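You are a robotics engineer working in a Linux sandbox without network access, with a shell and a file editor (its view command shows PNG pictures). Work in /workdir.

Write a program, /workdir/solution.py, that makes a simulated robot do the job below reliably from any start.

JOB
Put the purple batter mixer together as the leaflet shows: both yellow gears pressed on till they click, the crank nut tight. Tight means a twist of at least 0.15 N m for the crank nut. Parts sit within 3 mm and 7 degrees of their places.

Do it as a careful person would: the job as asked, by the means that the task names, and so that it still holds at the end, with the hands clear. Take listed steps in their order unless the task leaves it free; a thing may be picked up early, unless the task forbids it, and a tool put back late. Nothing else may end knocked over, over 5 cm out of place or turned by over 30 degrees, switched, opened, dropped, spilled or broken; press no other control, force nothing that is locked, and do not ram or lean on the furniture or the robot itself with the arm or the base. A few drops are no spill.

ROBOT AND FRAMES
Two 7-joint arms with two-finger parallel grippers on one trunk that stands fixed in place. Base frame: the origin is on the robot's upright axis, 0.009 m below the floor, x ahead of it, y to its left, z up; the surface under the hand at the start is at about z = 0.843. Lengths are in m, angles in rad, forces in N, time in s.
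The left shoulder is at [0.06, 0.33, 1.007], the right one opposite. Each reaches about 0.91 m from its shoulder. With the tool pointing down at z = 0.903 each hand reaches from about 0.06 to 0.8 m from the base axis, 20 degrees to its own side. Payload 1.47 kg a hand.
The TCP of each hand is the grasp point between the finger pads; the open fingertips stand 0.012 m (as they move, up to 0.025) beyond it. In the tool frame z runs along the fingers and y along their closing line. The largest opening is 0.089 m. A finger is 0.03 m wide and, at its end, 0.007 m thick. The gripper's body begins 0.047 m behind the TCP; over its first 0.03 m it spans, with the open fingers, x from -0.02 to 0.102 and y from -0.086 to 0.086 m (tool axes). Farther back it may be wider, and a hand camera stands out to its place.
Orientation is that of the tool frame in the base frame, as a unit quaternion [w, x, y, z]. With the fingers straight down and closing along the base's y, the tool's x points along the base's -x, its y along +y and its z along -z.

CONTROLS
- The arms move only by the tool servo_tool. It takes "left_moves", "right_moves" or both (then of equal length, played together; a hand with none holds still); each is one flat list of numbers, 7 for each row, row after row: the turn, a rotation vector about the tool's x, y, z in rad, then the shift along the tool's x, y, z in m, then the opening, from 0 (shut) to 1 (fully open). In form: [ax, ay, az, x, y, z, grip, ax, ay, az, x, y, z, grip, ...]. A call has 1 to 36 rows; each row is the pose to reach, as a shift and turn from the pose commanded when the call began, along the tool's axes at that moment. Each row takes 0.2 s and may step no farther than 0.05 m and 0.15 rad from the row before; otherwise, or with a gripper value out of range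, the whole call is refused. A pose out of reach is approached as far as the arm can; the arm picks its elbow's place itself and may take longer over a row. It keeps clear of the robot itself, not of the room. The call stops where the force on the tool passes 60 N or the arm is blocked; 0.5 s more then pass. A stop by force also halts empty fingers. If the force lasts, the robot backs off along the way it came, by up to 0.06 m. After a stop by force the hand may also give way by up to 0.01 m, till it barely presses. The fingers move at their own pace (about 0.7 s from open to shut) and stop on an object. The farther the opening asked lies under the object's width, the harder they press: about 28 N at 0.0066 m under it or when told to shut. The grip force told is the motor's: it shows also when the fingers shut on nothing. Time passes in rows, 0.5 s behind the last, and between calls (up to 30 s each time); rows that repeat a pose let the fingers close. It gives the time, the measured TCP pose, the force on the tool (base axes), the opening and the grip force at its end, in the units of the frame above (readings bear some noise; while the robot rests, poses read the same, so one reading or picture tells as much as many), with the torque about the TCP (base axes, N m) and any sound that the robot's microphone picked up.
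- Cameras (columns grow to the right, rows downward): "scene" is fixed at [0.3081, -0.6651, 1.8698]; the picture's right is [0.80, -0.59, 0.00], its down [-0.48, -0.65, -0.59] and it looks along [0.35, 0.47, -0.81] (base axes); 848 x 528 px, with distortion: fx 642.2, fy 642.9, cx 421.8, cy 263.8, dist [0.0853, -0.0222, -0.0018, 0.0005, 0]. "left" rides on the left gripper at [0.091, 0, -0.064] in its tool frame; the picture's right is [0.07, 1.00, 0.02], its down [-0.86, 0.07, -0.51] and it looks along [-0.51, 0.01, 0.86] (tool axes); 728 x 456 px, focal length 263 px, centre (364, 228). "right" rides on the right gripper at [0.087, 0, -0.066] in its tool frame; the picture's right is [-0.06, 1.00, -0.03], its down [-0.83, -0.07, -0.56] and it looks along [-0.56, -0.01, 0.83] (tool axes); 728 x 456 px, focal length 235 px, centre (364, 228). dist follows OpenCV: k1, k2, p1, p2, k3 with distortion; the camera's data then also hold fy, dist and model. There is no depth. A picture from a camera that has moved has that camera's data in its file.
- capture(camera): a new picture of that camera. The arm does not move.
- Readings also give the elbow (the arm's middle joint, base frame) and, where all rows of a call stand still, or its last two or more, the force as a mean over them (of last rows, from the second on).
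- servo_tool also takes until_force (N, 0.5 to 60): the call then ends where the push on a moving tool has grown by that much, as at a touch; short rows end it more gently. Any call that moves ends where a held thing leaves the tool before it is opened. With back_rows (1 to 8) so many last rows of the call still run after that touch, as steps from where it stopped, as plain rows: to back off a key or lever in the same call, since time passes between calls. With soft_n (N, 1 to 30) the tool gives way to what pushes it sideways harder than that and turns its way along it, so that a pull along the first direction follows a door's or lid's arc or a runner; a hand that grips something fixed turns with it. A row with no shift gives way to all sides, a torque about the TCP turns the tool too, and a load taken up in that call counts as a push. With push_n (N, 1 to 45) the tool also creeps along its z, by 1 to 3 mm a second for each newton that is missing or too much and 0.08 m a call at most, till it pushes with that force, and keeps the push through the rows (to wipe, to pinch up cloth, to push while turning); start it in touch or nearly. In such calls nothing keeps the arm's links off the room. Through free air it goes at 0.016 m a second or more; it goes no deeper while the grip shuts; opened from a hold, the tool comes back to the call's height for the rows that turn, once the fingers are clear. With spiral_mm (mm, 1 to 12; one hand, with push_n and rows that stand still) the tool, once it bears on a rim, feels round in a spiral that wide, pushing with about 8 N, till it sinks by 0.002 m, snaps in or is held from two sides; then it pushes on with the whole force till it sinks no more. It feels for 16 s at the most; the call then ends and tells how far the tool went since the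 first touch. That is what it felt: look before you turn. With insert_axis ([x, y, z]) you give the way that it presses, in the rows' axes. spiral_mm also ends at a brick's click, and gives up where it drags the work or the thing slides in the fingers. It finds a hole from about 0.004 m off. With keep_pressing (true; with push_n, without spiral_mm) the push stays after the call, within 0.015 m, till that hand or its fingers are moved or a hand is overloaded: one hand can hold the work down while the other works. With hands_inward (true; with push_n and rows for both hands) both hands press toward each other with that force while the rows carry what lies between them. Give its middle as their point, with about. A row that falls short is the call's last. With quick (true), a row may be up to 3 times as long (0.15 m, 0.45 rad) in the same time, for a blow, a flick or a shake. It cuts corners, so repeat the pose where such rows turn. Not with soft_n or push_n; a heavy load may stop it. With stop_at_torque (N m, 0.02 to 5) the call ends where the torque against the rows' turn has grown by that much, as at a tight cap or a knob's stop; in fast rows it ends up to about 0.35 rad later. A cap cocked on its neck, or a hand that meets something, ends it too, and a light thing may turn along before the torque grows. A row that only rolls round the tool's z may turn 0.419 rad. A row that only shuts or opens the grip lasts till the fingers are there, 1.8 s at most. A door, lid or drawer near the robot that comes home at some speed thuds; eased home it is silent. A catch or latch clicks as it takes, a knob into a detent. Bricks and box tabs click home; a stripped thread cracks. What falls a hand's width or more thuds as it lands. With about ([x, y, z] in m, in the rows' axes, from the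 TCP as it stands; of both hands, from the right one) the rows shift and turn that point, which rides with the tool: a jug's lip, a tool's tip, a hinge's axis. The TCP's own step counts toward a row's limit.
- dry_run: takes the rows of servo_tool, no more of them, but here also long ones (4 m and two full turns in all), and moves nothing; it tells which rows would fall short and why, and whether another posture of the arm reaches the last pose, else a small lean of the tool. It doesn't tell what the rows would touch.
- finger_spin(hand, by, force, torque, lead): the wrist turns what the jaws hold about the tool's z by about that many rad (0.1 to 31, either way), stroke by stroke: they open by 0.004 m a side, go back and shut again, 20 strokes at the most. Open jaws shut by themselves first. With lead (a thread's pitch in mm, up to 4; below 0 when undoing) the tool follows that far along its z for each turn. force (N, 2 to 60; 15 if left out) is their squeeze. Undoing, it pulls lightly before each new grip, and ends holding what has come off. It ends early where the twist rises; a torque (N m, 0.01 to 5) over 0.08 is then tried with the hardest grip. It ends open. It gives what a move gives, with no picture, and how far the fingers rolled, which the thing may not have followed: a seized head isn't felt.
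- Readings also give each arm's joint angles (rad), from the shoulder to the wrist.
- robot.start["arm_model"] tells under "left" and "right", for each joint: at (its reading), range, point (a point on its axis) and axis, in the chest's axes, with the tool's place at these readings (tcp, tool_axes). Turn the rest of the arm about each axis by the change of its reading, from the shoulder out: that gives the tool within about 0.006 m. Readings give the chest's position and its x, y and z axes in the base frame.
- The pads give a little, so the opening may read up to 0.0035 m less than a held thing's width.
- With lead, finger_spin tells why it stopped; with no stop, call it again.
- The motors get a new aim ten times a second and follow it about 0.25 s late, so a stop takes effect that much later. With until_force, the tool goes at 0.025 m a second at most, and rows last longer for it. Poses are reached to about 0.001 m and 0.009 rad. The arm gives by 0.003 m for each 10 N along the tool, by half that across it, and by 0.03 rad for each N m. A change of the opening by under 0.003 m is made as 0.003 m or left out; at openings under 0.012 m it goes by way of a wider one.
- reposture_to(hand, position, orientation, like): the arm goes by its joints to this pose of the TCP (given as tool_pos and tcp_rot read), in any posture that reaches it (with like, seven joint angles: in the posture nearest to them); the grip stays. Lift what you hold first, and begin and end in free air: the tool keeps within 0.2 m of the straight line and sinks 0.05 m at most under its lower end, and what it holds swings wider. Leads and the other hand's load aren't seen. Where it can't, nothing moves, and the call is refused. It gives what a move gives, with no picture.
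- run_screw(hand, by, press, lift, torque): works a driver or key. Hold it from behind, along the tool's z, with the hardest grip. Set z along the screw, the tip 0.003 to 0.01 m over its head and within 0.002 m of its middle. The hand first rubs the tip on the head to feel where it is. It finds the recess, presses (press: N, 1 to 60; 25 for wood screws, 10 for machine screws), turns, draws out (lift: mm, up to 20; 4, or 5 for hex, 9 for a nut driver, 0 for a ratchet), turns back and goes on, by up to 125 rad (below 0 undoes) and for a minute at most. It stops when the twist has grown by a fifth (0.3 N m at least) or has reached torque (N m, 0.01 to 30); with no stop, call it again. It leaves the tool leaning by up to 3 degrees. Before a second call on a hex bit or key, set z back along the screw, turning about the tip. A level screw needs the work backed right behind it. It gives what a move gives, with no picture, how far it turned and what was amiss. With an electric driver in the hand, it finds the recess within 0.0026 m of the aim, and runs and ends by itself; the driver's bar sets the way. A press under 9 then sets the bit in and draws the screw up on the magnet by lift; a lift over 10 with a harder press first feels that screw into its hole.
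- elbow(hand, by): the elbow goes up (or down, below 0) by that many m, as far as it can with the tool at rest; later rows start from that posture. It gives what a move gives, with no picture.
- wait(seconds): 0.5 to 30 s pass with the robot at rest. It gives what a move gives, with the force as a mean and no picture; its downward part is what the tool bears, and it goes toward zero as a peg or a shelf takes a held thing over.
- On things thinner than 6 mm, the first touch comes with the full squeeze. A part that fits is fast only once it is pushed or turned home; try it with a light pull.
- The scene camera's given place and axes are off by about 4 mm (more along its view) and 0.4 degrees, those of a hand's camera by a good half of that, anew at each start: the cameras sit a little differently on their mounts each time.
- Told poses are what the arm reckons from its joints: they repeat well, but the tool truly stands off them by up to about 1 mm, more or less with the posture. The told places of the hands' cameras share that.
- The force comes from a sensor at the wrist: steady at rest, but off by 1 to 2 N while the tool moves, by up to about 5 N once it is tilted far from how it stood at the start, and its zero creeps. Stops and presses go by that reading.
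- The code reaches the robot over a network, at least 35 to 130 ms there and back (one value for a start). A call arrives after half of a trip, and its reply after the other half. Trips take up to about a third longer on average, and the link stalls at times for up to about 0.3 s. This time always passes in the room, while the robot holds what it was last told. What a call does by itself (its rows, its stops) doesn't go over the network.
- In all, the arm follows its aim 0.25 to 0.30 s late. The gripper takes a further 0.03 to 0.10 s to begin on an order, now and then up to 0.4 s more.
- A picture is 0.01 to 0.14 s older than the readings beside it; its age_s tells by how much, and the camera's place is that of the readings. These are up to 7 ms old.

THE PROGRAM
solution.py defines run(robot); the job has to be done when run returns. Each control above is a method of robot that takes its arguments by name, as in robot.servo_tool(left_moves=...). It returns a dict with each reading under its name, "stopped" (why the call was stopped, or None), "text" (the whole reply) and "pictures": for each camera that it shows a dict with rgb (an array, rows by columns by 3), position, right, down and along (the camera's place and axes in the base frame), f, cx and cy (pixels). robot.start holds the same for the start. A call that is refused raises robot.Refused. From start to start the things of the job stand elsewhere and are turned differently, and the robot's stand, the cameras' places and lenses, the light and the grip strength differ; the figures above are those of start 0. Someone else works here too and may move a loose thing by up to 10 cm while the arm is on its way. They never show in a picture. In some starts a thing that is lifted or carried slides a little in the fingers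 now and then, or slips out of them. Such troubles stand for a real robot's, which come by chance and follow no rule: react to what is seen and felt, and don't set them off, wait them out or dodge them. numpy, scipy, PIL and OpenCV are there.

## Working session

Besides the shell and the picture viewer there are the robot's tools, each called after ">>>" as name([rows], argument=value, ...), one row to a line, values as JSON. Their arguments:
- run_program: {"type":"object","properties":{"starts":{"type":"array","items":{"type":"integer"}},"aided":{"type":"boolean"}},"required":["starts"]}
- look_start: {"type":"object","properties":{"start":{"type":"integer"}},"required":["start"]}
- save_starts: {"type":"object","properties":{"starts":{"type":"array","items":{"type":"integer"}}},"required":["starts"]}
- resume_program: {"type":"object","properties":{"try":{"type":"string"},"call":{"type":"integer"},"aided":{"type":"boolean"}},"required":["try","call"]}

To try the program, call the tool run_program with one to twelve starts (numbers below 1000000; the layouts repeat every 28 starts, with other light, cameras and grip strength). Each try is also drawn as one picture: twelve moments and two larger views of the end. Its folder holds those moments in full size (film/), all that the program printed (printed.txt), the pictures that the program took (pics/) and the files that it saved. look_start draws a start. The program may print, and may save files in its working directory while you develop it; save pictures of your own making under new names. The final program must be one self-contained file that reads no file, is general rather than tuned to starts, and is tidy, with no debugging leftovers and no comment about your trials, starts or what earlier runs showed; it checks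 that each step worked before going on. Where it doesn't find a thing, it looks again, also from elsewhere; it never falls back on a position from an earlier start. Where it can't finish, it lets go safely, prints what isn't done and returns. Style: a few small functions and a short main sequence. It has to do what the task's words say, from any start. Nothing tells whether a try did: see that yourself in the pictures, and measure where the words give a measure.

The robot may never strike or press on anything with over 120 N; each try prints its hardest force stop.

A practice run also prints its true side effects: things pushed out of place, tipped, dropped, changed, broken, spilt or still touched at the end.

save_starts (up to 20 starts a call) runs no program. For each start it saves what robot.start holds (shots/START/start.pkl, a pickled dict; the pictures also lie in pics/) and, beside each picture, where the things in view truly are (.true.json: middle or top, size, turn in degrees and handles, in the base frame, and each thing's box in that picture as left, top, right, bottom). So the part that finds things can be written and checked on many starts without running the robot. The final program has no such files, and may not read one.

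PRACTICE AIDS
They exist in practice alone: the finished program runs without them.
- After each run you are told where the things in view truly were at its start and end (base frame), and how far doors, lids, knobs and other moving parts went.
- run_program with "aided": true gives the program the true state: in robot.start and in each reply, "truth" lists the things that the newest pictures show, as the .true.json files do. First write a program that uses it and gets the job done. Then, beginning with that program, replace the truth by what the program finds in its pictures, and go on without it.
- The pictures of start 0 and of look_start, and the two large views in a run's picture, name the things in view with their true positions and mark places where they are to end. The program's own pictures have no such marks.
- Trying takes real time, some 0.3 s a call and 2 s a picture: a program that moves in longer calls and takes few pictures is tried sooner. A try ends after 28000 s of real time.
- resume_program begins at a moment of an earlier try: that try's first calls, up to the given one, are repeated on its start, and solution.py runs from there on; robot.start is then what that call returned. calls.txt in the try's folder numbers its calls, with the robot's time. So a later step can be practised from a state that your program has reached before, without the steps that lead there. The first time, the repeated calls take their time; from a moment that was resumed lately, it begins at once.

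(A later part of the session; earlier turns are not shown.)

View /workdir/tmp/v.png

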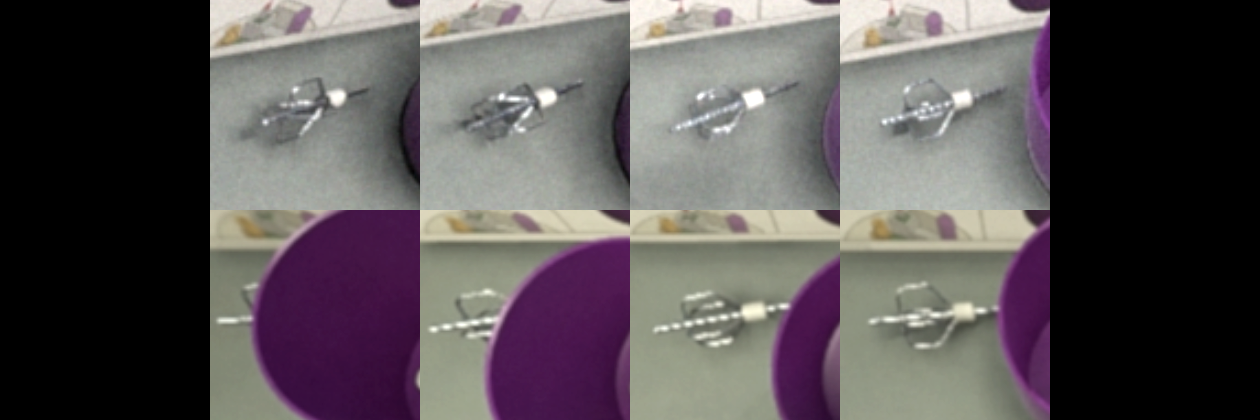

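```bash
cd /workdir && wc -l src/*.py && cat src/00_head.py src/05_edges.py src/06_shapes.py
```

```text
   54 src/00_head.py
   51 src/05_edges.py
   58 src/06_shapes.py
   75 src/10_view.py
  137 src/20_match.py
   96 src/30_find.py
   65 src/35_room.py
  156 src/40_hand.py
   51 src/50_plan.py
   38 src/55_steps.py
  241 src/60_bench.py
  249 src/70_work.py
 1271 total
"""Assembles the batter mixer as its leaflet shows: beaters, lid, small gears, drive gear, crank, nut."""
import contextlib
import copy
import functools
import itertools
import re
from typing import NamedTuple

import cv2
import numpy as np
from scipy import ndimage
from scipy.spatial.transform import Rotation

UP = np.array([0.0, 0.0, 1.0])
RANDOM = np.random.default_rng(0)
MOUNT_DOUBT = (0.002, 0.002, 0.004, 0.004, 0.004, 0.004)      # of a camera's told place (m) and axes (rad)
BOWL_DOUBT = (0.01, 0.01, 0.01, 0, 0, 0.1, 0.03, 0.05)        # of the bowl's place, turn and scale
GRIP_DOUBT = (0.0002, 0.001, 0.001, 0.001, 0.003, 0.03)       # of a held part's place and turn in the fingers


class Trouble(Exception):
    """Something didn't go as it should."""


def unit(v):
    return v / (np.linalg.norm(v, axis=-1, keepdims=True) + 1e-12)


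def dot(a, b):
    return (a * b).sum(-1, keepdims=True)


def wrap(angle, period=2 * np.pi):
    return (angle + period / 2) % period - period / 2


def heading(v):
    return np.arctan2(v[..., 1], v[..., 0])


def turned(yaw, tilt=0.0):
    return Rotation.from_euler("ZX", (yaw, tilt)).as_matrix()


def span(half, step):
    return np.arange(-round(half / step), round(half / step) + 1) * step


def box(*ranges):
    return np.array(list(itertools.product(*ranges)), float)


def lattice(low, high, step):
    return np.stack(np.meshgrid(*map(np.arange, low, high, np.broadcast_to(step, 3)), indexing="ij"), -1)


# ---------------------------------------------------------------- outlines, in mm at a bowl of 150 x 95 mm
# An edge is a point, a direction, a radius (for the side of a cylinder), the change of Lab colour from its outside
# to its inside, and the face that it borders: the top, the bottom or none.

ANY, LIGHT, DARK = (0, 0, 0), (1, 0, 0), (-1, 0, 0)
PURPLE, GREEN, YELLOW = (-0.3, 0.85, -0.5), (-0.3, -0.8, 0.6), (0.3, 0, 1)


def ring(radius, z, sense=ANY, count=24, x=0):
    a = np.arange(count) * 2 * np.pi / count
    return np.array([[x + radius * c, radius * s, z, -s, c, 0, 0, *sense, 1] for c, s in zip(np.cos(a), np.sin(a))])


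def line(a, b, sense=ANY, count=6, radius=0):
    way = np.subtract(b, a)
    return np.array([[*(a + way * (k + 0.5) / count), *unit(way), radius, *sense, radius == 0] for k in range(count)])


def square(half, z, sense=ANY, count=5):
    corners = [(-half, -half, z), (half, -half, z), (half, half, z), (-half, half, z)]
    return np.vstack([line(corners[k - 1], corners[k], sense, count) for k in range(4)])


def wire(radius, corners, sense=ANY, count=2):
    pairs = [*itertools.pairwise(corners), *itertools.pairwise(corners[::-1])]
    return np.vstack([line(a, b, sense, count, radius) for a, b in pairs])


def rod(radius, z0, z1, sense=ANY, count=6, x=0):
    return wire(radius, [(x, 0, z0), (x, 0, z1)], sense, count)


def around(count, edges):
    turns = (turned(2 * np.pi * k / count).T for k in range(count))
    return np.vstack([np.c_[edges[:, :3] @ turn, edges[:, 3:6] @ turn, edges[:, 6:]] for turn in turns])


def teeth(count, root, tip, z, sense):
    flanks = line((root, -1.7, z), (tip, -0.7, z), sense, 2), line((tip, 0.7, z), (root, 1.7, z), sense, 2)
    return around(count, np.vstack(flanks))


def under(edges):
    """The same edges as those of a bottom face."""
    return edges * (1, 1, 1, -1, -1, -1, 1, 1, 1, 1, -1)


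def shifted(edges, x, z):
    return edges + np.r_[x, 0, z, np.zeros(8)]


SOCKET_Z, RIM_Z, LID_Z, BOSS_Z, POST_Z = 25.2, 95, 88.7, 15.5, 70
SIDES = (34.5, -34.5)
RIM = ring(75, RIM_Z, PURPLE, 48)
SOCKETS = np.vstack([ring(8, SOCKET_Z, LIGHT, 20, x) for x in SIDES])
DISC = ring(76.5, 13.5, LIGHT, 60)
HOLES = np.vstack([ring(3.2, BOSS_Z, DARK, 12, x) for x in SIDES])
BOSSES = np.vstack([ring(10.25, BOSS_Z, LIGHT, 20, x) for x in SIDES])
POST = rod(3.75, 42, 66, ANY, 8)
COLLAR = np.vstack([rod(6, 66, 81, LIGHT, 10), ring(6, 82, LIGHT, 24), under(ring(6, 65, LIGHT, 24))])
HUB = np.vstack([ring(3, 20, DARK, 16), ring(7.8, 20, YELLOW, 20)])


class Kind(NamedTuple):
    name: str
    edges: np.ndarray       # what the cameras see of it
    bulk: np.ndarray        # what must not be run into
    colour: tuple = ANY     # its telling patch of colour,
    mark: tuple = ()        # with that patch's place and radius
    falls: tuple = ()       # the tilts at which it rests, other than upright
    period: float = 0       # the turn after which it fits again; 0 if it is round
    grip: tuple = ()        # its width between the pads, and the fingertips' height at even turns round it
    fallen_grip: tuple = ()     # that width, and x and z of the pads' middle, when it lies


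BOWL = Kind("bowl", np.vstack([RIM, ring(72, RIM_Z, DARK, 60), SOCKETS]), np.vstack([ring(74, RIM_Z, count=90), SOCKETS]))
BEATER = Kind("beater",
              np.vstack([rod(2.9, 2, 22), rod(2.9, 30, 60, count=4), rod(2.9, 85, 116), COLLAR,
                         ring(2.5, 118, count=12), under(ring(2.5, 0, count=12)),
                         around(4, wire(1.2, [(5, 0, 25.5), (17, 0, 27), (20.5, 0, 33), (20.5, 0, 47), (8, 0, 61.5)]))]),
              np.vstack([line((0, 0, -3), (0, 0, 121), count=20), *(ring(19, z, count=12) for z in (27, 38, 49))]),
              LIGHT, (0, 0, 73.5, 7), (1.3, 1.45, 1.6, 1.8), 0, (12, (69,) * 16), (12, 0, 86))
LID = Kind("lid", np.vstack([DISC, HOLES, BOSSES, POST]),
           np.vstack([DISC, ring(70, 0, count=40), ring(35, BOSS_Z), ring(4, POST_Z, count=6)]
                     + [line((-22, y, 40), (22, y, 40)) for y in (-58, 58)]),
           LIGHT, (0, 0, 13, 70), (), np.pi, (7.5, (30,) * 16))
GEAR = Kind("small gear",
            np.vstack([HUB, teeth(10, 9.5, 13, 5, YELLOW), rod(7.8, 10, 20, YELLOW, 4), under(ring(3, 0, DARK, 16)),
                       under(teeth(10, 9.5, 13, 0, YELLOW))]),
            np.vstack([ring(13.3, 0, count=12), ring(13.3, 8, count=12), ring(7.8, 20, count=8)]),
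            YELLOW, (0, 0, 9, 10), (1.6, 2.0, np.pi), 0, (15.6, (10,) * 16), (25, 0, 14))
DRIVE = Kind("drive gear",
             np.vstack([square(4.15, 40, DARK, 8), teeth(20, 21, 24.5, 8, GREEN), under(teeth(20, 21, 24.5, 0, GREEN)),
                        rod(13.5, 10, 24, GREEN, 4), rod(8, 26, 40, GREEN, 4)]),
             np.vstack([ring(24.8, 0), ring(24.8, 8), ring(13.5, 24, count=12), square(7.4, 40, count=2)]),
             GREEN, (0, 0, 10, 20), (2.05, np.pi), np.pi / 2, (14.8, (26.5,) * 4), (49, 0, 14))
CRANK = Kind("crank",
             np.vstack([square(7.75, 16, DARK, 7), square(12.45, 16), line((16, -7, 6), (44, -7, 6)),
                        line((44, 7, 6), (16, 7, 6)), rod(9.2, 12, 32, PURPLE, x=56), ring(9, 34, PURPLE, 16, 56)]),
             np.vstack([square(12.5, 0, count=3), square(12.5, 16, count=3), line((12, 0, 0), (67, 0, 0)),
                        ring(9.2, 36, count=8, x=56)]),
             PURPLE, (56, 0, 22, 10), (1.6, -1.6), np.pi, (25, (3, 8) * 2), (18.5, 56, 27))
NUT = Kind("crank nut",
           np.vstack([ring(4.05, 16, DARK, 16), ring(5.6, 16, YELLOW, 20), ring(13, 15, PURPLE, 30),
                      rod(13, 1, 15, PURPLE, 4), under(ring(13, 1, PURPLE, 30))]),
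           np.vstack([ring(13, 0, count=12), ring(13, 16, count=12)]),
           PURPLE, (0, 0, 8, 12), (np.pi / 2,), 0, (25.5, (3,) * 16), (25.5, 0, 14))
```

```bash
cd /workdir && cat src/10_view.py src/20_match.py src/30_find.py
```

```text
# ---------------------------------------------------------------- pictures

def sample(image, pixels):
    """Bilinear values of an image at an array of pixels; zero outside it."""
    flat = pixels.reshape(-1, 2).astype(np.float32)
    rows = np.resize(flat, (len(flat) // 200 + 1, 200, 2))
    values = cv2.remap(image, rows, None, cv2.INTER_LINEAR)
    return values.reshape(-1, *image.shape[2:])[:len(flat)].reshape(pixels.shape[:-1] + image.shape[2:])


class View:
    """A picture, balanced so that the table is mid grey, with its camera and that camera's mounting error."""

    def __init__(self, picture, error, table, hidden=()):
        self.data, self.error = picture, error
        rgb = picture["rgb"].astype(np.float32)
        self.open = np.ones(rgb.shape[:2], np.uint8)
        for corners in hidden:
            self.open = self.hiding(self.project(corners)).open
        pixels = self.project(lattice((0.33, -0.4, table), (0.8, 0.4, table + 0.001), 0.01))
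        shown = sample(rgb, pixels)[sample(self.open, pixels) > 0]
        grey = shown[np.ptp(shown, axis=1) < 0.3 * shown.mean(1)]
        rgb *= 0.45 / (np.median(grey, axis=0) if len(grey) > 50 else np.median(rgb[self.open > 0]))
        self.lab = cv2.cvtColor(cv2.GaussianBlur(np.minimum(rgb, 1), (0, 0), 0.7), cv2.COLOR_RGB2Lab)

    def hiding(self, pixels):
        """The same view, but for what lies within these pixels."""
        view = copy.copy(self)
        view.open = cv2.fillConvexPoly(self.open.copy(), cv2.convexHull(pixels.astype(np.int32)), 0)
        return view

    def frame(self):
        told = np.array([self.data[k] for k in ("right", "down", "along")])
        return self.data["position"] + self.error[:3] @ told, cv2.Rodrigues(self.error[3:])[0] @ told

    def project(self, points):
        centre, frame = self.frame()
        d, local = self.data, (points - centre) @ frame.T
        depth = np.maximum(local[..., 2], 0.004)
        x, y = np.clip(local[..., 0] / depth, -30, 30), np.clip(local[..., 1] / depth, -30, 30)
        if "dist" in d:
            k1, k2, p1, p2, k3 = d["dist"]
            r = np.minimum(x * x + y * y, 1.5)
            gain = 1 + r * (k1 + r * (k2 + r * k3)) + 2 * (p1 * y + p2 * x)
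            x, y = x * gain + p2 * r, y * gain + p1 * r
        return np.stack([d["cx"] - 0.5 + d["f"] * x, d["cy"] - 0.5 + d.get("fy", d["f"]) * y], -1)

    def shows(self, point):
        return sample(self.open, self.project(point[None]))[0] > 0

    def pixels(self, length, point):
        """How many pixels a length at this point covers."""
        return length * self.data["f"] / np.linalg.norm(point - self.data["position"])

    def tinted(self, colour, size=0):
        """Where the picture shows a colour; LIGHT means lighter than what lies within `size` pixels."""
        light, a, b = cv2.split(self.lab)
        if colour == LIGHT:
            ground = cv2.morphologyEx(light, cv2.MORPH_OPEN, np.ones((int(size) + 3,) * 2))
            ground = np.maximum(ground, np.float32(np.interp(size, (60, 150), (38, 54))))
            return cv2.dilate(np.clip((light - ground) / 16, 0, 1) * (np.hypot(a, b) < 14), None)
        masks = {PURPLE: (a > 11) & (b < -0.25 * a) & (b > -1.2 * a), GREEN: (a < -11) & (b > 4),
                 YELLOW: (b > 20) & (b > 0.6 * light) & (a < 0.3 * b)}
        return masks[colour].astype(np.float32)

    def busy(self):
        """Where the picture shows something other than bare table."""
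        light, a, b = cv2.split(cv2.GaussianBlur(self.lab, (0, 0), 1.0))
        detail = np.abs(light - cv2.GaussianBlur(light, (0, 0), 3))
        odd = (detail > 0.4 + 3 * np.median(detail)) | (np.hypot(a, b) > 11) | (abs(light - 50) > 22)
        labels = ndimage.label(cv2.morphologyEx(odd.astype(np.uint8), cv2.MORPH_CLOSE, np.ones((21, 21))) == 0)[0]
        return ((labels == 0) | (np.bincount(labels.ravel())[labels] < labels.size / 20)).astype(np.float32)


# ---------------------------------------------------------------- matching outlines to pictures

class Body(NamedTuple):
    """A part in the room: its foot point, its axes, and its scale across and along its own axis."""
    kind: Kind
    pos: np.ndarray
    axes: np.ndarray
    scale: np.ndarray

    def at(self, x=0.0, y=0.0, z=0.0):
        return self.pos + self.axes @ (self.scale[[0, 0, 1]] * (x, y, z))

    def points(self, edges):
        return self.pos[..., None, :] + edges[:, :3] * self.scale[[0, 0, 1]] @ np.swapaxes(self.axes, -1, -2)

    def moved(self, change, basis=np.eye(3)):
        """Shifted (3), turned (3) and rescaled (2) by `change`; a list of changes gives as many bodies in one."""
        change = np.asarray(change, float)
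        turn = Rotation.from_rotvec(change[..., 3:6] @ basis.T).as_matrix()
        gain = 1 + change[6:8] if change.shape == (8,) else 1
        pos = self.mark + turn @ (self.pos - self.mark) + change[..., :3] @ basis.T
        return Body(self.kind, pos, turn @ self.axes, self.scale * gain)

    def showing(self, *edges):
        return self._replace(kind=self.kind._replace(edges=np.vstack(edges)))

    @property
    def mark(self):
        return self.at(*self.kind.mark[:3])

    @property
    def bulk(self):
        return self.points(self.kind.bulk)

    @property
    def yaw(self):
        return heading(self.axes[:, 0])

    @property
    def tilt(self):
        return np.arccos(np.clip(self.axes[2, 2], -1, 1))


def outline(body, view):
    """Pixels of the body's edges in a view, and the picture's inward normals there; zero where an edge is hidden."""
    edges, points = body.kind.edges, body.points(body.kind.edges)
    along, sight = edges[:, 3:6] @ np.swapaxes(body.axes, -1, -2), view.frame()[0] - points
    points = points + unit(np.cross(along, sight)) * edges[:, 6:7] * body.scale[0]
    face = edges[:, 10:] * body.axes[..., None, :, 2]
    flank_shows = ((np.cross(along, face) * sight).sum(-1) > 0) & (edges[:, 7] > -1)
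    sign = np.where((face * sight).sum(-1) >= 0, 1.0, -1.0 * flank_shows)
    pixels = view.project(points)
    tangent = unit(view.project(points + 1e-4 * along) - pixels)
    return pixels, tangent[..., ::-1] * (1, -1) * (sign * sample(view.open, pixels))[..., None]


def contrast(body, view, pixels, normals, gap):
    """The step in colour across the outline, counted in the sense that each edge should have."""
    step = sample(view.lab, pixels + gap * normals) - sample(view.lab, pixels - gap * normals)
    sense = body.kind.edges[:, 7:10]
    return np.where(sense.any(1), (step * sense).sum(-1), np.maximum(np.linalg.norm(step, axis=-1) - 2, 0))


def search(body, views, changes, gap=0.001, basis=np.eye(3)):
    """The one of the changed bodies whose outline the views show best."""
    scores = []
    for chunk in np.array_split(changes, len(changes) * len(body.kind.edges) // 100000 + 1):
        bodies, score = body.moved(chunk, basis), np.zeros(len(chunk))
        for view in views:
            strength = contrast(body, view, *outline(bodies, view), max(1.3, view.pixels(gap, body.mark)))
            score += np.maximum(np.tanh(strength / 12), -0.2).sum(1)
        scores.append(score)
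    return body.moved(changes[np.concatenate(scores).argmax()], basis)


def grid(*ranges):
    """All combinations of up to six ranges (shifts, then turns) as changes for `search`."""
    ranges += (0,) * (6 - len(ranges))
    return np.stack(np.meshgrid(*ranges), -1).reshape(-1, 6).astype(float)


def nearest_edges(body, view, reach):
    """Per outline point: its pixel, its normal, the way along the normal to the picture's edge, and a weight."""
    pixels, normals = outline(body, view)
    steps = np.arange(-reach, reach + 0.1, 0.5)
    profile = contrast(body, view, pixels + steps[:, None, None] * normals, normals, 1.0)
    left, mid, right = profile[:-2], profile[1:-1], profile[2:]
    peaks = np.tanh(mid / 12) * ((mid > left) & (mid >= right) & (mid > 2.5))
    best = (peaks * (1 - 0.5 * (steps[1:-1, None] / reach) ** 2)).argmax(0), np.arange(len(pixels))
    way = steps[1:-1][best[0]] + 0.25 * (right - left)[best] / np.maximum((2 * mid - left - right)[best], 1e-6)
    return pixels, normals, np.clip(way, -reach, reach), peaks[best]


def refine(body, views, freedom, reach=4, basis=np.eye(3), cameras=()):
    """Least-squares fit of the outline to the views; `freedom` is the doubt in the body's shift, turn and scale.

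    The mounting errors listed in `cameras` are fitted along with it, in place."""
    doubt = np.r_[freedom, np.zeros(8 - len(freedom)), np.tile(MOUNT_DOUBT, len(cameras))]
    free, start = np.flatnonzero(doubt), [error.copy() for error in cameras]

    def apply(x):
        for k, error in enumerate(cameras):
            error[:] = start[k] + (x * doubt)[8 + 6 * k:14 + 6 * k]
        return body.moved((x * doubt)[:8], basis)

    x = np.zeros(len(doubt))
    for band in (reach, reach, (reach + 2) // 2, 2, 2):
        found = [nearest_edges(apply(x), view, band) for view in views]
        pixels, normals, way, weight = (np.concatenate(part) for part in zip(*found))
        nudged = (apply(x + 1e-3 * np.eye(len(x))[k]) for k in free)
        slope = np.array([((np.concatenate([outline(b, v)[0] for v in views]) - pixels) * normals).sum(1) / 1e-3
                          for b in nudged])
        step = np.zeros(len(free))
        for width in band * np.array([1, 0.5, 0.25, 0.25]):
            trust = slope * weight / (1 + ((way - step @ slope) / width) ** 2) ** 2
            step = np.linalg.solve(trust @ slope.T + np.eye(len(free)), trust @ way - x[free])
        x[free] += step
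    return apply(x)


def support(body, views):
    """The share of the body's outline that the views show."""
    hits = total = 0
    for view in views:
        _, normals, way, weight = nearest_edges(body, view, 2)
        hits += (np.minimum(2 * weight, 1) * (abs(way) < 1.2)).sum()
        total += normals.any(1).sum()
    return hits / max(total, len(body.kind.edges) / 2)


def track(body, views):
    """The body fitted anew where it has moved by a few mm at most."""
    near, lean = span(0.006, 0.0015), 0.1 * (body.tilt > 0.2)
    body = search(body, views, grid(near, near, span(0.003, 0.003), 0, 0, span(0.18, 0.06)), 0.0015)
    return refine(body, views, (0.003, 0.003, 0.002, lean, lean, 0.05), reach=5)


# ---------------------------------------------------------------- finding things

SURE, LIKELY = 0.55, 0.33       # shares of an outline that have to show


def votes(points, views, images, doubt=0.7):
    """The mean of the images at the points, over the views that show them; lowered where those are few."""
    total, count = np.zeros(points.shape[:-1]), np.full(points.shape[:-1], doubt)
    for view, image in zip(views, images):
        values = sample(cv2.merge([image * view.open, view.open.astype(np.float32)]), view.project(points))
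        total, count = total + values[..., 0], count + values[..., 1]
    return total / count


def fit_sockets(bowl, views):
    """The bowl with this rim, turned and made as high as its two sockets show."""
    sockets = search(bowl.showing(SOCKETS), views, grid(0, 0, span(0.014, 0.002), 0, 0, span(1.57, 0.04)), 0.002)
    rim = bowl.at(z=RIM_Z)
    height = (rim - sockets.at(z=SOCKET_Z))[2] / (RIM_Z - SOCKET_Z)
    return Body(BOWL, rim - UP * RIM_Z * height, sockets.axes, np.array([bowl.scale[0], height]))


def find_bowl(views, ceiling):
    """The bowl, whose foot gives the table's height and whose size gives that of all parts."""
    points = lattice((0.15, -0.7, ceiling - 0.55), (1.1, 0.7, ceiling - 0.1), 0.015)
    score = ndimage.gaussian_filter(votes(points, views, [v.tinted(PURPLE) for v in views]) ** 2, 2.5)
    bowl = Body(BOWL, points.reshape(-1, 3)[score.argmax()] - 0.05 * UP, np.eye(3), np.full(2, 0.001)).showing(RIM)
    bowl = search(bowl, views, grid(span(0.03, 0.006), span(0.03, 0.006), span(0.04, 0.008)), 0.011)
    bowl = refine(bowl, views, (0.01, 0.01, 0.01, 0, 0, 0, 0.1), reach=12)
    return refine(fit_sockets(bowl, views), views, BOWL_DOUBT, reach=5)


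def patches(kind, views, points):
    """The places near a lattice's points where the views agree on the kind's patch of colour, the clearest first."""
    radius, step = kind.mark[3] / 1000, points[1, 0, 0, 0] - points[0, 0, 0, 0]
    heights = [view.data["position"][2] - points[0, 0, 0, 2] for view in views]
    images = [view.tinted(kind.colour, 4 * radius * view.data["f"] / h) for view, h in zip(views, heights)]
    score, width = votes(points, views, images) ** 2, np.array([1, 1, 0]) * radius / step
    score = ndimage.gaussian_filter(score, 0.5 * width) - ndimage.gaussian_filter(score, 1.5 * width)
    peaks = (score == ndimage.maximum_filter(score, 3 * width + (3, 3, 11))) & (score > 0.02)
    crowding = votes(points[:, :, :1], views, [view.busy for view in views])
    score *= 1.1 - ndimage.gaussian_filter(crowding, width + (5, 5, 0))
    for point in points[peaks][np.argsort(-score[peaks])]:
        near = lattice(point - 1.6 * radius, point + 1.7 * radius, radius / 5)
        middle = np.average(near.reshape(-1, 3), 0, votes(near, views, images).ravel() ** 8 + 1e-12)
        yield point if kind is LID else middle


def pose_at(body, views, table):
    """The best fit of the body, in any heading, with its patch of colour about where it is now."""
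    air = body.bulk[:, 2].min() - table
    if abs(air) < (0.008 if body.tilt else 0.02):
        body = body._replace(pos=body.pos - air * UP)
    fine, lean = span(0.003, 0.001), 0.1 * (body.tilt > 0)
    if body.kind is LID:
        disc = search(body.showing(DISC), views, grid(span(0.04, 0.004), span(0.04, 0.004)), 0.008)
        body = body._replace(pos=refine(disc, views, (0.01, 0.01, 0.003), reach=8).pos)
    else:
        wide = 0.002 + body.kind.mark[3] / 12000
        body = search(body, views, grid(0, 0, 0, 0, 0, span(3.14, 0.05)), 0.002)
        body = search(body, views, grid(span(2 * wide, wide / 2), span(2 * wide, wide / 2)), wide)
    body = search(body, views, grid(fine, fine, 0, 0, 0, span(0.1, 0.05)))
    body = search(body, views, grid(0, 0, 0, 0, 0, span(3.14, 0.03)), basis=body.axes)
    body = search(body, views, grid(fine, fine, span(0.004, 0.002)))
    return refine(body, views, (0.003, 0.003, 0.003, lean, lean, 0.05))


def find_parts(kind, views, bowl, low, high, count, known=()):
    """Up to `count` parts of a kind, other than the known ones, that the views show between two corners."""
    found, table = [], bowl.pos[2]
    points = lattice((*low, table + 0.008), (*high, table + 0.18), (0.006, 0.006, 0.01))
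    for mark in itertools.islice(patches(kind, views, points), 14):
        near, fits = sorted((view for view in views if view.shows(mark)), key=lambda v: -v.pixels(1, mark))[:5], []
        for tilt in (0, *kind.falls) if len(near) > 1 else ():
            body = Body(kind, np.zeros(3), turned(0, tilt), bowl.scale)
            body = body._replace(pos=mark - body.mark)
            if body.bulk[:, 2].min() > table - 0.02:
                body = pose_at(body, near, table)
                odd = 0.05 * (tilt != 0 and kind is not BEATER) + 0.1 * (body.bulk[:, 2].min() > table + 0.02)
                fits.append((support(body, near) - odd, body))
        found += fits
        best = distinct(found, known)[:count]
        if sum(score > SURE for score, _ in best) == count:
            break
    return [body for score, body in distinct(found, known)[:count] if score > LIKELY]


def distinct(fits, known):
    """The best of each cluster of (score, body), the surest first, but for those that are known bodies."""
    kept = []
    for score, body in sorted(fits, key=lambda fit: -fit[0]):
        if all(np.linalg.norm(body.mark - other.mark) > 0.018 for other in [*known, *(b for _, b in kept)]):
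            kept.append((score, body))
    return kept
```

```bash
cd /workdir && cat src/35_room.py src/40_hand.py src/50_plan.py src/55_steps.py
```

```text
# ---------------------------------------------------------------- what is in the way

CORNER, CELL, BARRED = np.array([0.1, -0.8]), 0.0025, 100
COLUMNS = lattice((*CORNER + 0.005, 0), (1.1, 0.8, 0.265), 0.01)


def skyline(views, table):
    """Over a 1 cm grid: the greatest height of things that the views allow, and where the table lies bare."""
    share = votes(COLUMNS + table * UP, views, [view.busy for view in views], 1e-3)
    gaps = np.cumsum(ndimage.maximum_filter(share, (1, 1, 2)) < 0.75, 2)
    labels = ndimage.label(ndimage.binary_opening(share[..., 0] < 0.75, iterations=2))[0]
    bare = labels == np.bincount(labels[25:65, 50:110].ravel(), minlength=2)[1:].argmax() + 1
    top = cv2.fillConvexPoly(np.zeros(bare.shape), cv2.convexHull(np.argwhere(bare.T).astype(np.int32)), 1)
    heights = 0.01 * (gaps < 3).sum(2) * (share[..., 0] > 0.75) * ndimage.binary_erosion(top, iterations=2)
    return np.minimum(heights, leaflet_slope(views, table)), bare


def leaflet_slope(views, table):
    """A bound on the heights where the leaflet stands, which is wide and white and leans back."""
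    paper = votes(COLUMNS[:, :, 0] + table * UP, views, [np.float32(view.lab[..., 0] > 60) for view in views])
    sheet = ndimage.binary_opening(ndimage.uniform_filter(paper, 5) > 0.4, np.ones((6, 22)))
    sheet = ndimage.binary_dilation(sheet, np.ones((15, 3)))
    return np.where(sheet, 0.03 + 0.013 * np.cumsum(np.cumsum(sheet & (paper > 0.25), 0) > 0, 0), 1)


def footprint(body, margin):
    """The cells of the 1 cm grid that lie under a body or within `margin` of it."""
    corners = cv2.convexHull(((body.bulk[:, :2] - CORNER) / 0.01).astype(np.int32)[:, ::-1].copy())
    covered = cv2.fillConvexPoly(np.zeros(COLUMNS.shape[:2]), corners, 1)
    return ndimage.distance_transform_edt(covered == 0) <= margin / 0.01


def cells(points):
    index = np.clip(((points[..., :2] - CORNER) / CELL).astype(int), 0, (399, 639))
    return index[..., 0], index[..., 1]


def grown(heights, sideways, upward):
    disc = cv2.getStructuringElement(cv2.MORPH_ELLIPSE, (2 * round(sideways / CELL) + 1,) * 2)
    return cv2.dilate((heights + upward * (heights > 0)).astype(np.float32), disc)


class Room:
    """Height maps of the known bodies, which bar the way, and of the other things, whose heights are upper bounds."""

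    def __init__(self, table, clutter, bodies):
        known, clutter = np.zeros((400, 640)), np.kron(clutter, np.ones((4, 4)))
        for body in bodies:
            np.maximum.at(known, cells(body.bulk), body.bulk[:, 2] - table)
        both = np.maximum(known, clutter)
        self.table, self.for_arm = table, grown(both, 0.05, 0.05)
        self.levels = [(BARRED, grown(known, 0.004, 0)), (1.5, grown(clutter, 0.005, 0.005)),
                       (0.3, grown(both, 0.01, 0.006)), (0.1, grown(both, 0.022, 0.018))]

    def cost(self, hand, poses, width, held=None):
        """For each pose: how near the hand, its load and its arm come to things and to the ends of the arm's reach."""
        shape = hand_shape(width) if held is None else np.vstack([hand_shape(width), held.bulk])
        points = poses[:, None, :3] + shape @ np.swapaxes(tool_axes(poses), 1, 2) - self.table * UP
        where = cells(points)
        cost = sum(weight * np.sqrt((points[..., 2] < heights[where]).sum(1)) for weight, heights in self.levels)
        strain, links = hand.arm(poses)
        height = links[..., 2] - self.table
        return cost + strain + 3 * (height < self.for_arm[cells(links)]).sum(1) + BARRED * (height < 0.065).any(1)


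# ---------------------------------------------------------------- the hands
# A pose is x, y, z of the TCP, the heading of the camera's side, the fingers' lean toward it, and their lean sideways.

FLIP = np.diag([1.0, -1.0, -1.0])
OPENING, TIP = 0.089, 0.025         # the widest opening; how far nearly shut fingertips stand beyond the TCP
UPPER_ARM, FOREARM = 0.2977, 0.3512
GIVE = 0.00015                      # of the arm across the tool, in m for each N


def tool_axes(pose):
    angles = np.asarray(pose, float)[..., 3:] * (1, -1, 1)
    return (Rotation.from_euler("ZYX", angles.reshape(-1, 3)).as_matrix() @ FLIP).reshape(angles.shape + (3,))


def pose_of(pos, axes):
    angles = Rotation.from_matrix((axes @ FLIP).reshape(-1, 3, 3)).as_euler("ZYX") * (1, -1, 1)
    return np.concatenate([pos, angles.reshape(pos.shape)], -1)


def raised(pose, by):
    return pose + np.r_[by * UP, 0, 0, 0]


def hand_shape(width):
    """Points on the fingers, the gripper's body and the camera, in the tool frame."""
    finger = ((0, 25), (7, 25), (0, 12), (13, 12), (13, 0), (13, -10), (13, -20), (26, -27), (38, -35), (50, -42))
    solids = [box(span(15, 7.5), np.multiply((1, -1), 500 * width + y), [z]) for y, z in finger]
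    solids += [box(span(28, 14), span(52, 13), [-46]), box((-36, 36), span(52, 13), (-75, -100, -130, -160)),
               box([-64], span(18, 18), (-84, -105, -125)), box(range(44, 115, 14), span(22, 11), [-64]),
               box([114], span(22, 11), (-85, -105))]
    return np.vstack(solids) / 1000


class Hand:
    def __init__(self, robot, side):
        self.robot, self.side, self.sign = robot, side, 1 if side == "left" else -1
        self.shoulder = np.add(robot.start["chest position"], robot.start["arm_model"][side]["point"][0])
        self.error, self.grip, self.held, self.clicks = np.zeros(6), 1.0, None, 0
        self.tare, self.sag, self.bracing = np.zeros(3), np.zeros(2), np.zeros(2)
        self.read(robot.start)
        self.aim = self.pose

    def read(self, reply):
        self.reply, self.pos = reply, np.array(reply[self.side + "_tool_pos"])
        self.axes = Rotation.from_quat(np.roll(reply[self.side + "_tcp_rot"], -1)).as_matrix()
        self.pose, self.width = pose_of(self.pos, self.axes), reply[self.side + "_grip_width"]
        self.force, self.torque = np.array(reply[self.side + "_ft_force"]), np.array(reply[self.side + "_wrist_torque"])
        self.clicks += bool(re.search("heard.*(snap|click)", reply["text"]))

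    @property
    def load(self):
        """The held part where it is in the room; `held` is the same in the tool frame."""
        return self.held._replace(pos=self.pos + self.axes @ self.held.pos, axes=self.axes @ self.held.axes)

    @load.setter
    def load(self, part):
        self.held = part._replace(pos=(part.pos - self.pos) @ self.axes, axes=self.axes.T @ part.axes)

    def look(self, table):
        """A new view, with the fingers and the gripper's body masked out."""
        self.read(self.robot.wait(seconds=0.5))
        picture = self.robot.capture(camera=self.side)["pictures"][self.side]
        half, tip = self.width / 2, TIP + 0.002 if self.width < 0.08 else 0.015
        solids = [box((-0.02, 0.031), (-0.06, 0.06), (-0.08, -0.044))]
        for s in (1, -1):
            solids.append(box((-0.017, 0.017), (s * (half - 0.001), s * (half + 0.012)), (-0.03, tip)))
            solids.append(box((-0.02, 0.022), (s * half, s * (half + 0.04)), (-0.08, tip - 0.037)))
        return View(picture, self.error, table, [self.pos + s @ self.axes.T for s in solids])

    def twist(self, pose):
        """The pose's heading against the way out from the shoulder; the wrist ends near half a turn either way."""
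        return wrap(pose[..., 3] - heading(pose[..., :3] - 0.247 * tool_axes(pose)[..., 2] - self.shoulder))

    def posture(self, poses):
        """For each pose, with the elbow up: the wrist's and the elbow's places, and the last three joints' angles."""
        across, _, along = np.moveaxis(tool_axes(poses), 2, 0)
        flange = poses[:, :3] - 0.247 * along - self.shoulder
        forearm = unit(flange * (1, 1, 0))
        for _ in range(4):
            offset = unit(forearm - along * dot(forearm, along))
            wrist = flange - 0.076 * offset
            side, length = unit(np.cross(UP, wrist)), np.linalg.norm(wrist, axis=1, keepdims=True)
            bend = np.arccos(np.clip((length ** 2 + FOREARM ** 2 - UPPER_ARM ** 2) / (2 * length * FOREARM), -1, 1))
            to_wrist, forearm = ((np.cos(a) * wrist + np.sin(a) * np.cross(side, wrist)) / length for a in (bend, bend + 0.22))
        angles = (np.arctan2(dot(along, side), dot(along, np.cross(side, forearm))), np.arccos(dot(along, forearm)),
                  np.arctan2(dot(across, np.cross(offset, along)), dot(across, offset)))
        return wrist, wrist - FOREARM * to_wrist, np.hstack(angles)

    def arm(self, poses):
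        """For each pose: how near the arm is to its limits, and points along its wrist and forearm."""
        wrist, elbow, angles = self.posture(poses)
        length, flange = np.linalg.norm(wrist, axis=1), poses[:, :3] - 0.247 * tool_axes(poses)[..., 2] - self.shoulder
        bent = length < 0.58
        limits = ((length, 0.6, 0.642), (-np.hypot(wrist[:, 0], wrist[:, 1]), -0.15, -0.1), (-wrist[:, 0], -0.12, -0.06),
                  (abs(angles[:, 0]) * bent, 1.6, 2.3), (-angles[:, 1] - ~bent, -0.5, -0.25),
                  (abs(angles[:, 2]) * bent, 2, 2.7), (abs(self.twist(poses)), 2.2, 2.7))
        strain = sum(np.interp(value, (easy, end, end + 0.005, end + 1), (0, 1.5, BARRED, 20 * BARRED))
                     for value, easy, end in limits)
        links = [0.75 * flange + 0.25 * (poses[:, :3] - self.shoulder), flange, *np.linspace(wrist, elbow, 5)]
        return strain, self.shoulder + np.stack(links, 1)

    def lift_elbow(self):
        """Takes the elbow back to its highest place if it has drifted off it."""
        if self.reply[self.side + "_elbow"][2] < (self.shoulder + self.posture(self.pose[None])[1][0])[2] - 0.008:
            self.read(self.robot.elbow(hand=self.side, by=0.3))

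    def play(self, poses, **options):
        """Runs through the poses, one a row, and keeps track of the commanded pose, from which rows count."""
        poses, axes = np.array(poses), tool_axes(self.aim)
        turns = Rotation.from_matrix(axes.T @ tool_axes(poses)).as_rotvec()
        rows = np.c_[turns, (poses[:, :3] - self.aim[:3]) @ axes, np.full(len(poses), self.grip)]
        self.read(self.robot.servo_tool(**{self.side + "_moves": rows.ravel().tolist()}, **options))
        miss, gain = wrap(self.pose - poses[-1]), np.array([0.4, 0.4, 0.4, 0.1, 0.1, 0.1])
        if "now the measured one" in self.reply["text"] or np.abs(miss[3:]).max() > 0.06:
            gain[:], self.bracing = 1, np.zeros(2)
        elif options or np.linalg.norm(miss[:3]) > 0.002:
            gain = np.r_[np.full(2, np.linalg.norm(miss[:2]) > 0.002 and "push_n" not in options), 1, 0, 0, 0]
        self.aim = poses[-1] + gain * miss
        if self.held and (self.width < 0.002 or "left the tool" in self.reply["text"]):
            self.held = None
            raise Trouble("the part slipped out of the fingers")
        return self.reply["stopped"]

    def between(self, a, b, step):
        """Rows from one pose to another, turning the way round that the wrist allows."""
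        way, twist = b - a, self.twist(b) - self.twist(a)
        way[3] = twist + wrap(way[3] - twist)
        count = int(max(np.linalg.norm(way[:3]) / step, np.abs(way[3:]).sum() / 0.14)) + 1
        return a + np.arange(1, count + 1)[:, None] / count * way

    def move(self, pose, step=0.015, **options):
        """Goes straight to a pose; tells whether one of the options ended the move before that."""
        rows = self.between(self.aim, np.asarray(pose, float), step)
        stopped = any(self.play(chunk, **options) for chunk in np.array_split(rows, len(rows) // 36 + 1))
        if not options if stopped else np.linalg.norm(self.pos - rows[-1, :3]) > 0.01:
            raise Trouble(f"the {self.side} hand didn't get to its pose")
        return stopped

    def touch(self, pose, force=3):
        self.tare, self.sag = self.force, np.zeros(2)
        return self.move(pose, 0.0015, until_force=force)

    def jaws(self, width):
        self.grip, self.held = min(width / OPENING, 1), None
        self.play([self.aim] * 2)

    def press(self, force, poses=None, **options):
        """Pushes straight down, standing still or running through the poses, braced against the arm's sideways sag."""
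        poses, bracing = [self.aim] * 7 if poses is None else poses, force * self.sag
        self.aim, self.bracing = self.aim + np.r_[bracing - self.bracing, 0, 0, 0, 0], bracing
        stopped = self.play(poses, push_n=force, insert_axis=(-UP @ self.axes).tolist(), **options)
        if force >= 10 and not stopped:
            self.sag += 0.7 * (self.pos - self.aim[:3] - GIVE * (self.force - self.tare))[:2] / force
        return stopped


# ---------------------------------------------------------------- grips

PLAY = 0.018        # by how much the jaws open wider than a part


def pinch(anchor, depth, yaw, lean):
    """The pose at which the pads reach `depth` below a point and have it midway between their edges."""
    pose, slope, side = np.array([0, 0, 0, yaw, lean, 0.0]), np.tan(abs(lean)) + 1e-9, 1 if lean >= 0 else -1
    ahead = (min(depth / slope, 0.03 / np.cos(lean) - depth * slope) - depth * slope) / 2
    pose[:3] = anchor - turned(yaw) @ (side * ahead, 0, depth) - tool_axes(pose) @ (-side * 0.015, 0, TIP)
    return pose


def grips(part, table):
    """The poses in which a hand can take a part, standing or fallen, and the part's width between the pads."""
    if part.tilt < 0.6:
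        width, heights = part.kind.grip
        yaws = np.arange(len(heights)) * 2 * np.pi / len(heights) + part.yaw * (len(heights) == 4)
        poses = [pinch(part.at(z=z) + 0.004 * UP, 0.004, yaw, lean)
                 for z, yaw in zip(heights, yaws) for lean in (0, 0.12, 0.25, 0.45, 0.65, 0.85, 1)]
    else:
        width, x, z = part.kind.fallen_grip
        anchor, footward = part.at(x, 0, z), heading(-part.axes[:, 2] if part.tilt < 2.8 else part.pos)
        poses = [pinch(anchor, min(0.011, anchor[2] - table - 0.003), footward + back, lean)
                 for back in (0, np.pi) for lean in (-0.6, -0.3, 0, 0.3, 0.6, 0.8, 1, 1.08, 1.16)]
    return np.array(poses), width * part.scale[0]


def spun(body, turns, spots=None):
    """The body turned about the upright by each of the angles, as many bodies in one; also moved to each spot."""
    axes = Rotation.from_rotvec(np.outer(turns, UP)).as_matrix()
    if spots is None:
        return body._replace(pos=np.tile(body.pos, (len(axes), 1)), axes=axes @ body.axes)
    base = np.r_[body.bulk[:, :2].mean(0), body.bulk[:, 2].min()]
    pos = spots[:, None] + axes @ (body.pos - base)
    return body._replace(pos=pos.reshape(-1, 3), axes=np.tile(axes @ body.axes, (len(spots), 1, 1)))


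def carried(poses, part, goals):
    """For each goal and each grip on the part: the hand's pose once the part is at that goal."""
    turns = goals.axes @ part.axes.T
    pos = goals.pos[:, None] + (poses[:, :3] - part.pos) @ np.swapaxes(turns, 1, 2)
    return pose_of(pos, turns[:, None] @ tool_axes(poses))


def righted(part):
    """A fallen part turned toward upright, as far as a hand near the table can turn it."""
    footward = heading(-part.axes[:, 2] if part.tilt < 2.8 else part.pos)
    return part.moved(np.r_[0, 0, 0, turned(footward)[:, 1] * min(part.tilt, 1.7)])


# ---------------------------------------------------------------- the leaflet's steps

class Step(NamedTuple):
    """Heights are those of the part's foot over the bowl's foot, in the outlines' units."""
    kind: Kind
    x: float
    entry: float            # from here on the part is lowered by feel
    seat: float
    force: float            # the push that takes it home
    mixer: np.ndarray       # what shows of the mixer before this step

    def goal(self, mixer):
        return Body(self.kind, mixer.at(self.x, 0, self.seat), mixer.axes, mixer.scale)

    def goals(self, mixer):
        return spun(self.goal(mixer), np.arange(0, 6.28, self.kind.period or np.pi / 12))

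    def gap(self, part, mixer):
        return part.pos[2] - self.goal(mixer).pos[2]

    def entered(self, part, mixer):
        """Whether the part stands well on its shaft or in its socket."""
        aside = np.linalg.norm((part.pos - self.goal(mixer).pos)[:2])
        halfway = (self.entry - self.seat) * mixer.scale[1] / 2
        return part.kind is self.kind and aside < 0.006 and part.tilt < 0.3 and abs(self.gap(part, mixer)) < halfway


ARMED = np.vstack([BOWL.edges[:-len(SOCKETS)]] + [shifted(COLLAR, x, 5) for x in SIDES])
COVERED = shifted(np.vstack([DISC, BOSSES, POST]), 0, LID_Z)
GEARED = np.vstack([shifted(np.vstack([DISC, POST[2:-2]]), 0, LID_Z)] + [shifted(HUB, x, 104) for x in SIDES])
STEPS = [*(Step(BEATER, x, 30, 5, 3, BOWL.edges) for x in SIDES),
         Step(LID, 0, 127, LID_Z, 12, ARMED),
         *(Step(GEAR, x, 127, 104, 45, COVERED) for x in SIDES),
         Step(DRIVE, 0, 163, 104.3, 5, GEARED),
         Step(CRANK, 0, 170, 128.3, 6, GEARED),
         Step(NUT, 0, 175, 145.8, 25, GEARED)]
```

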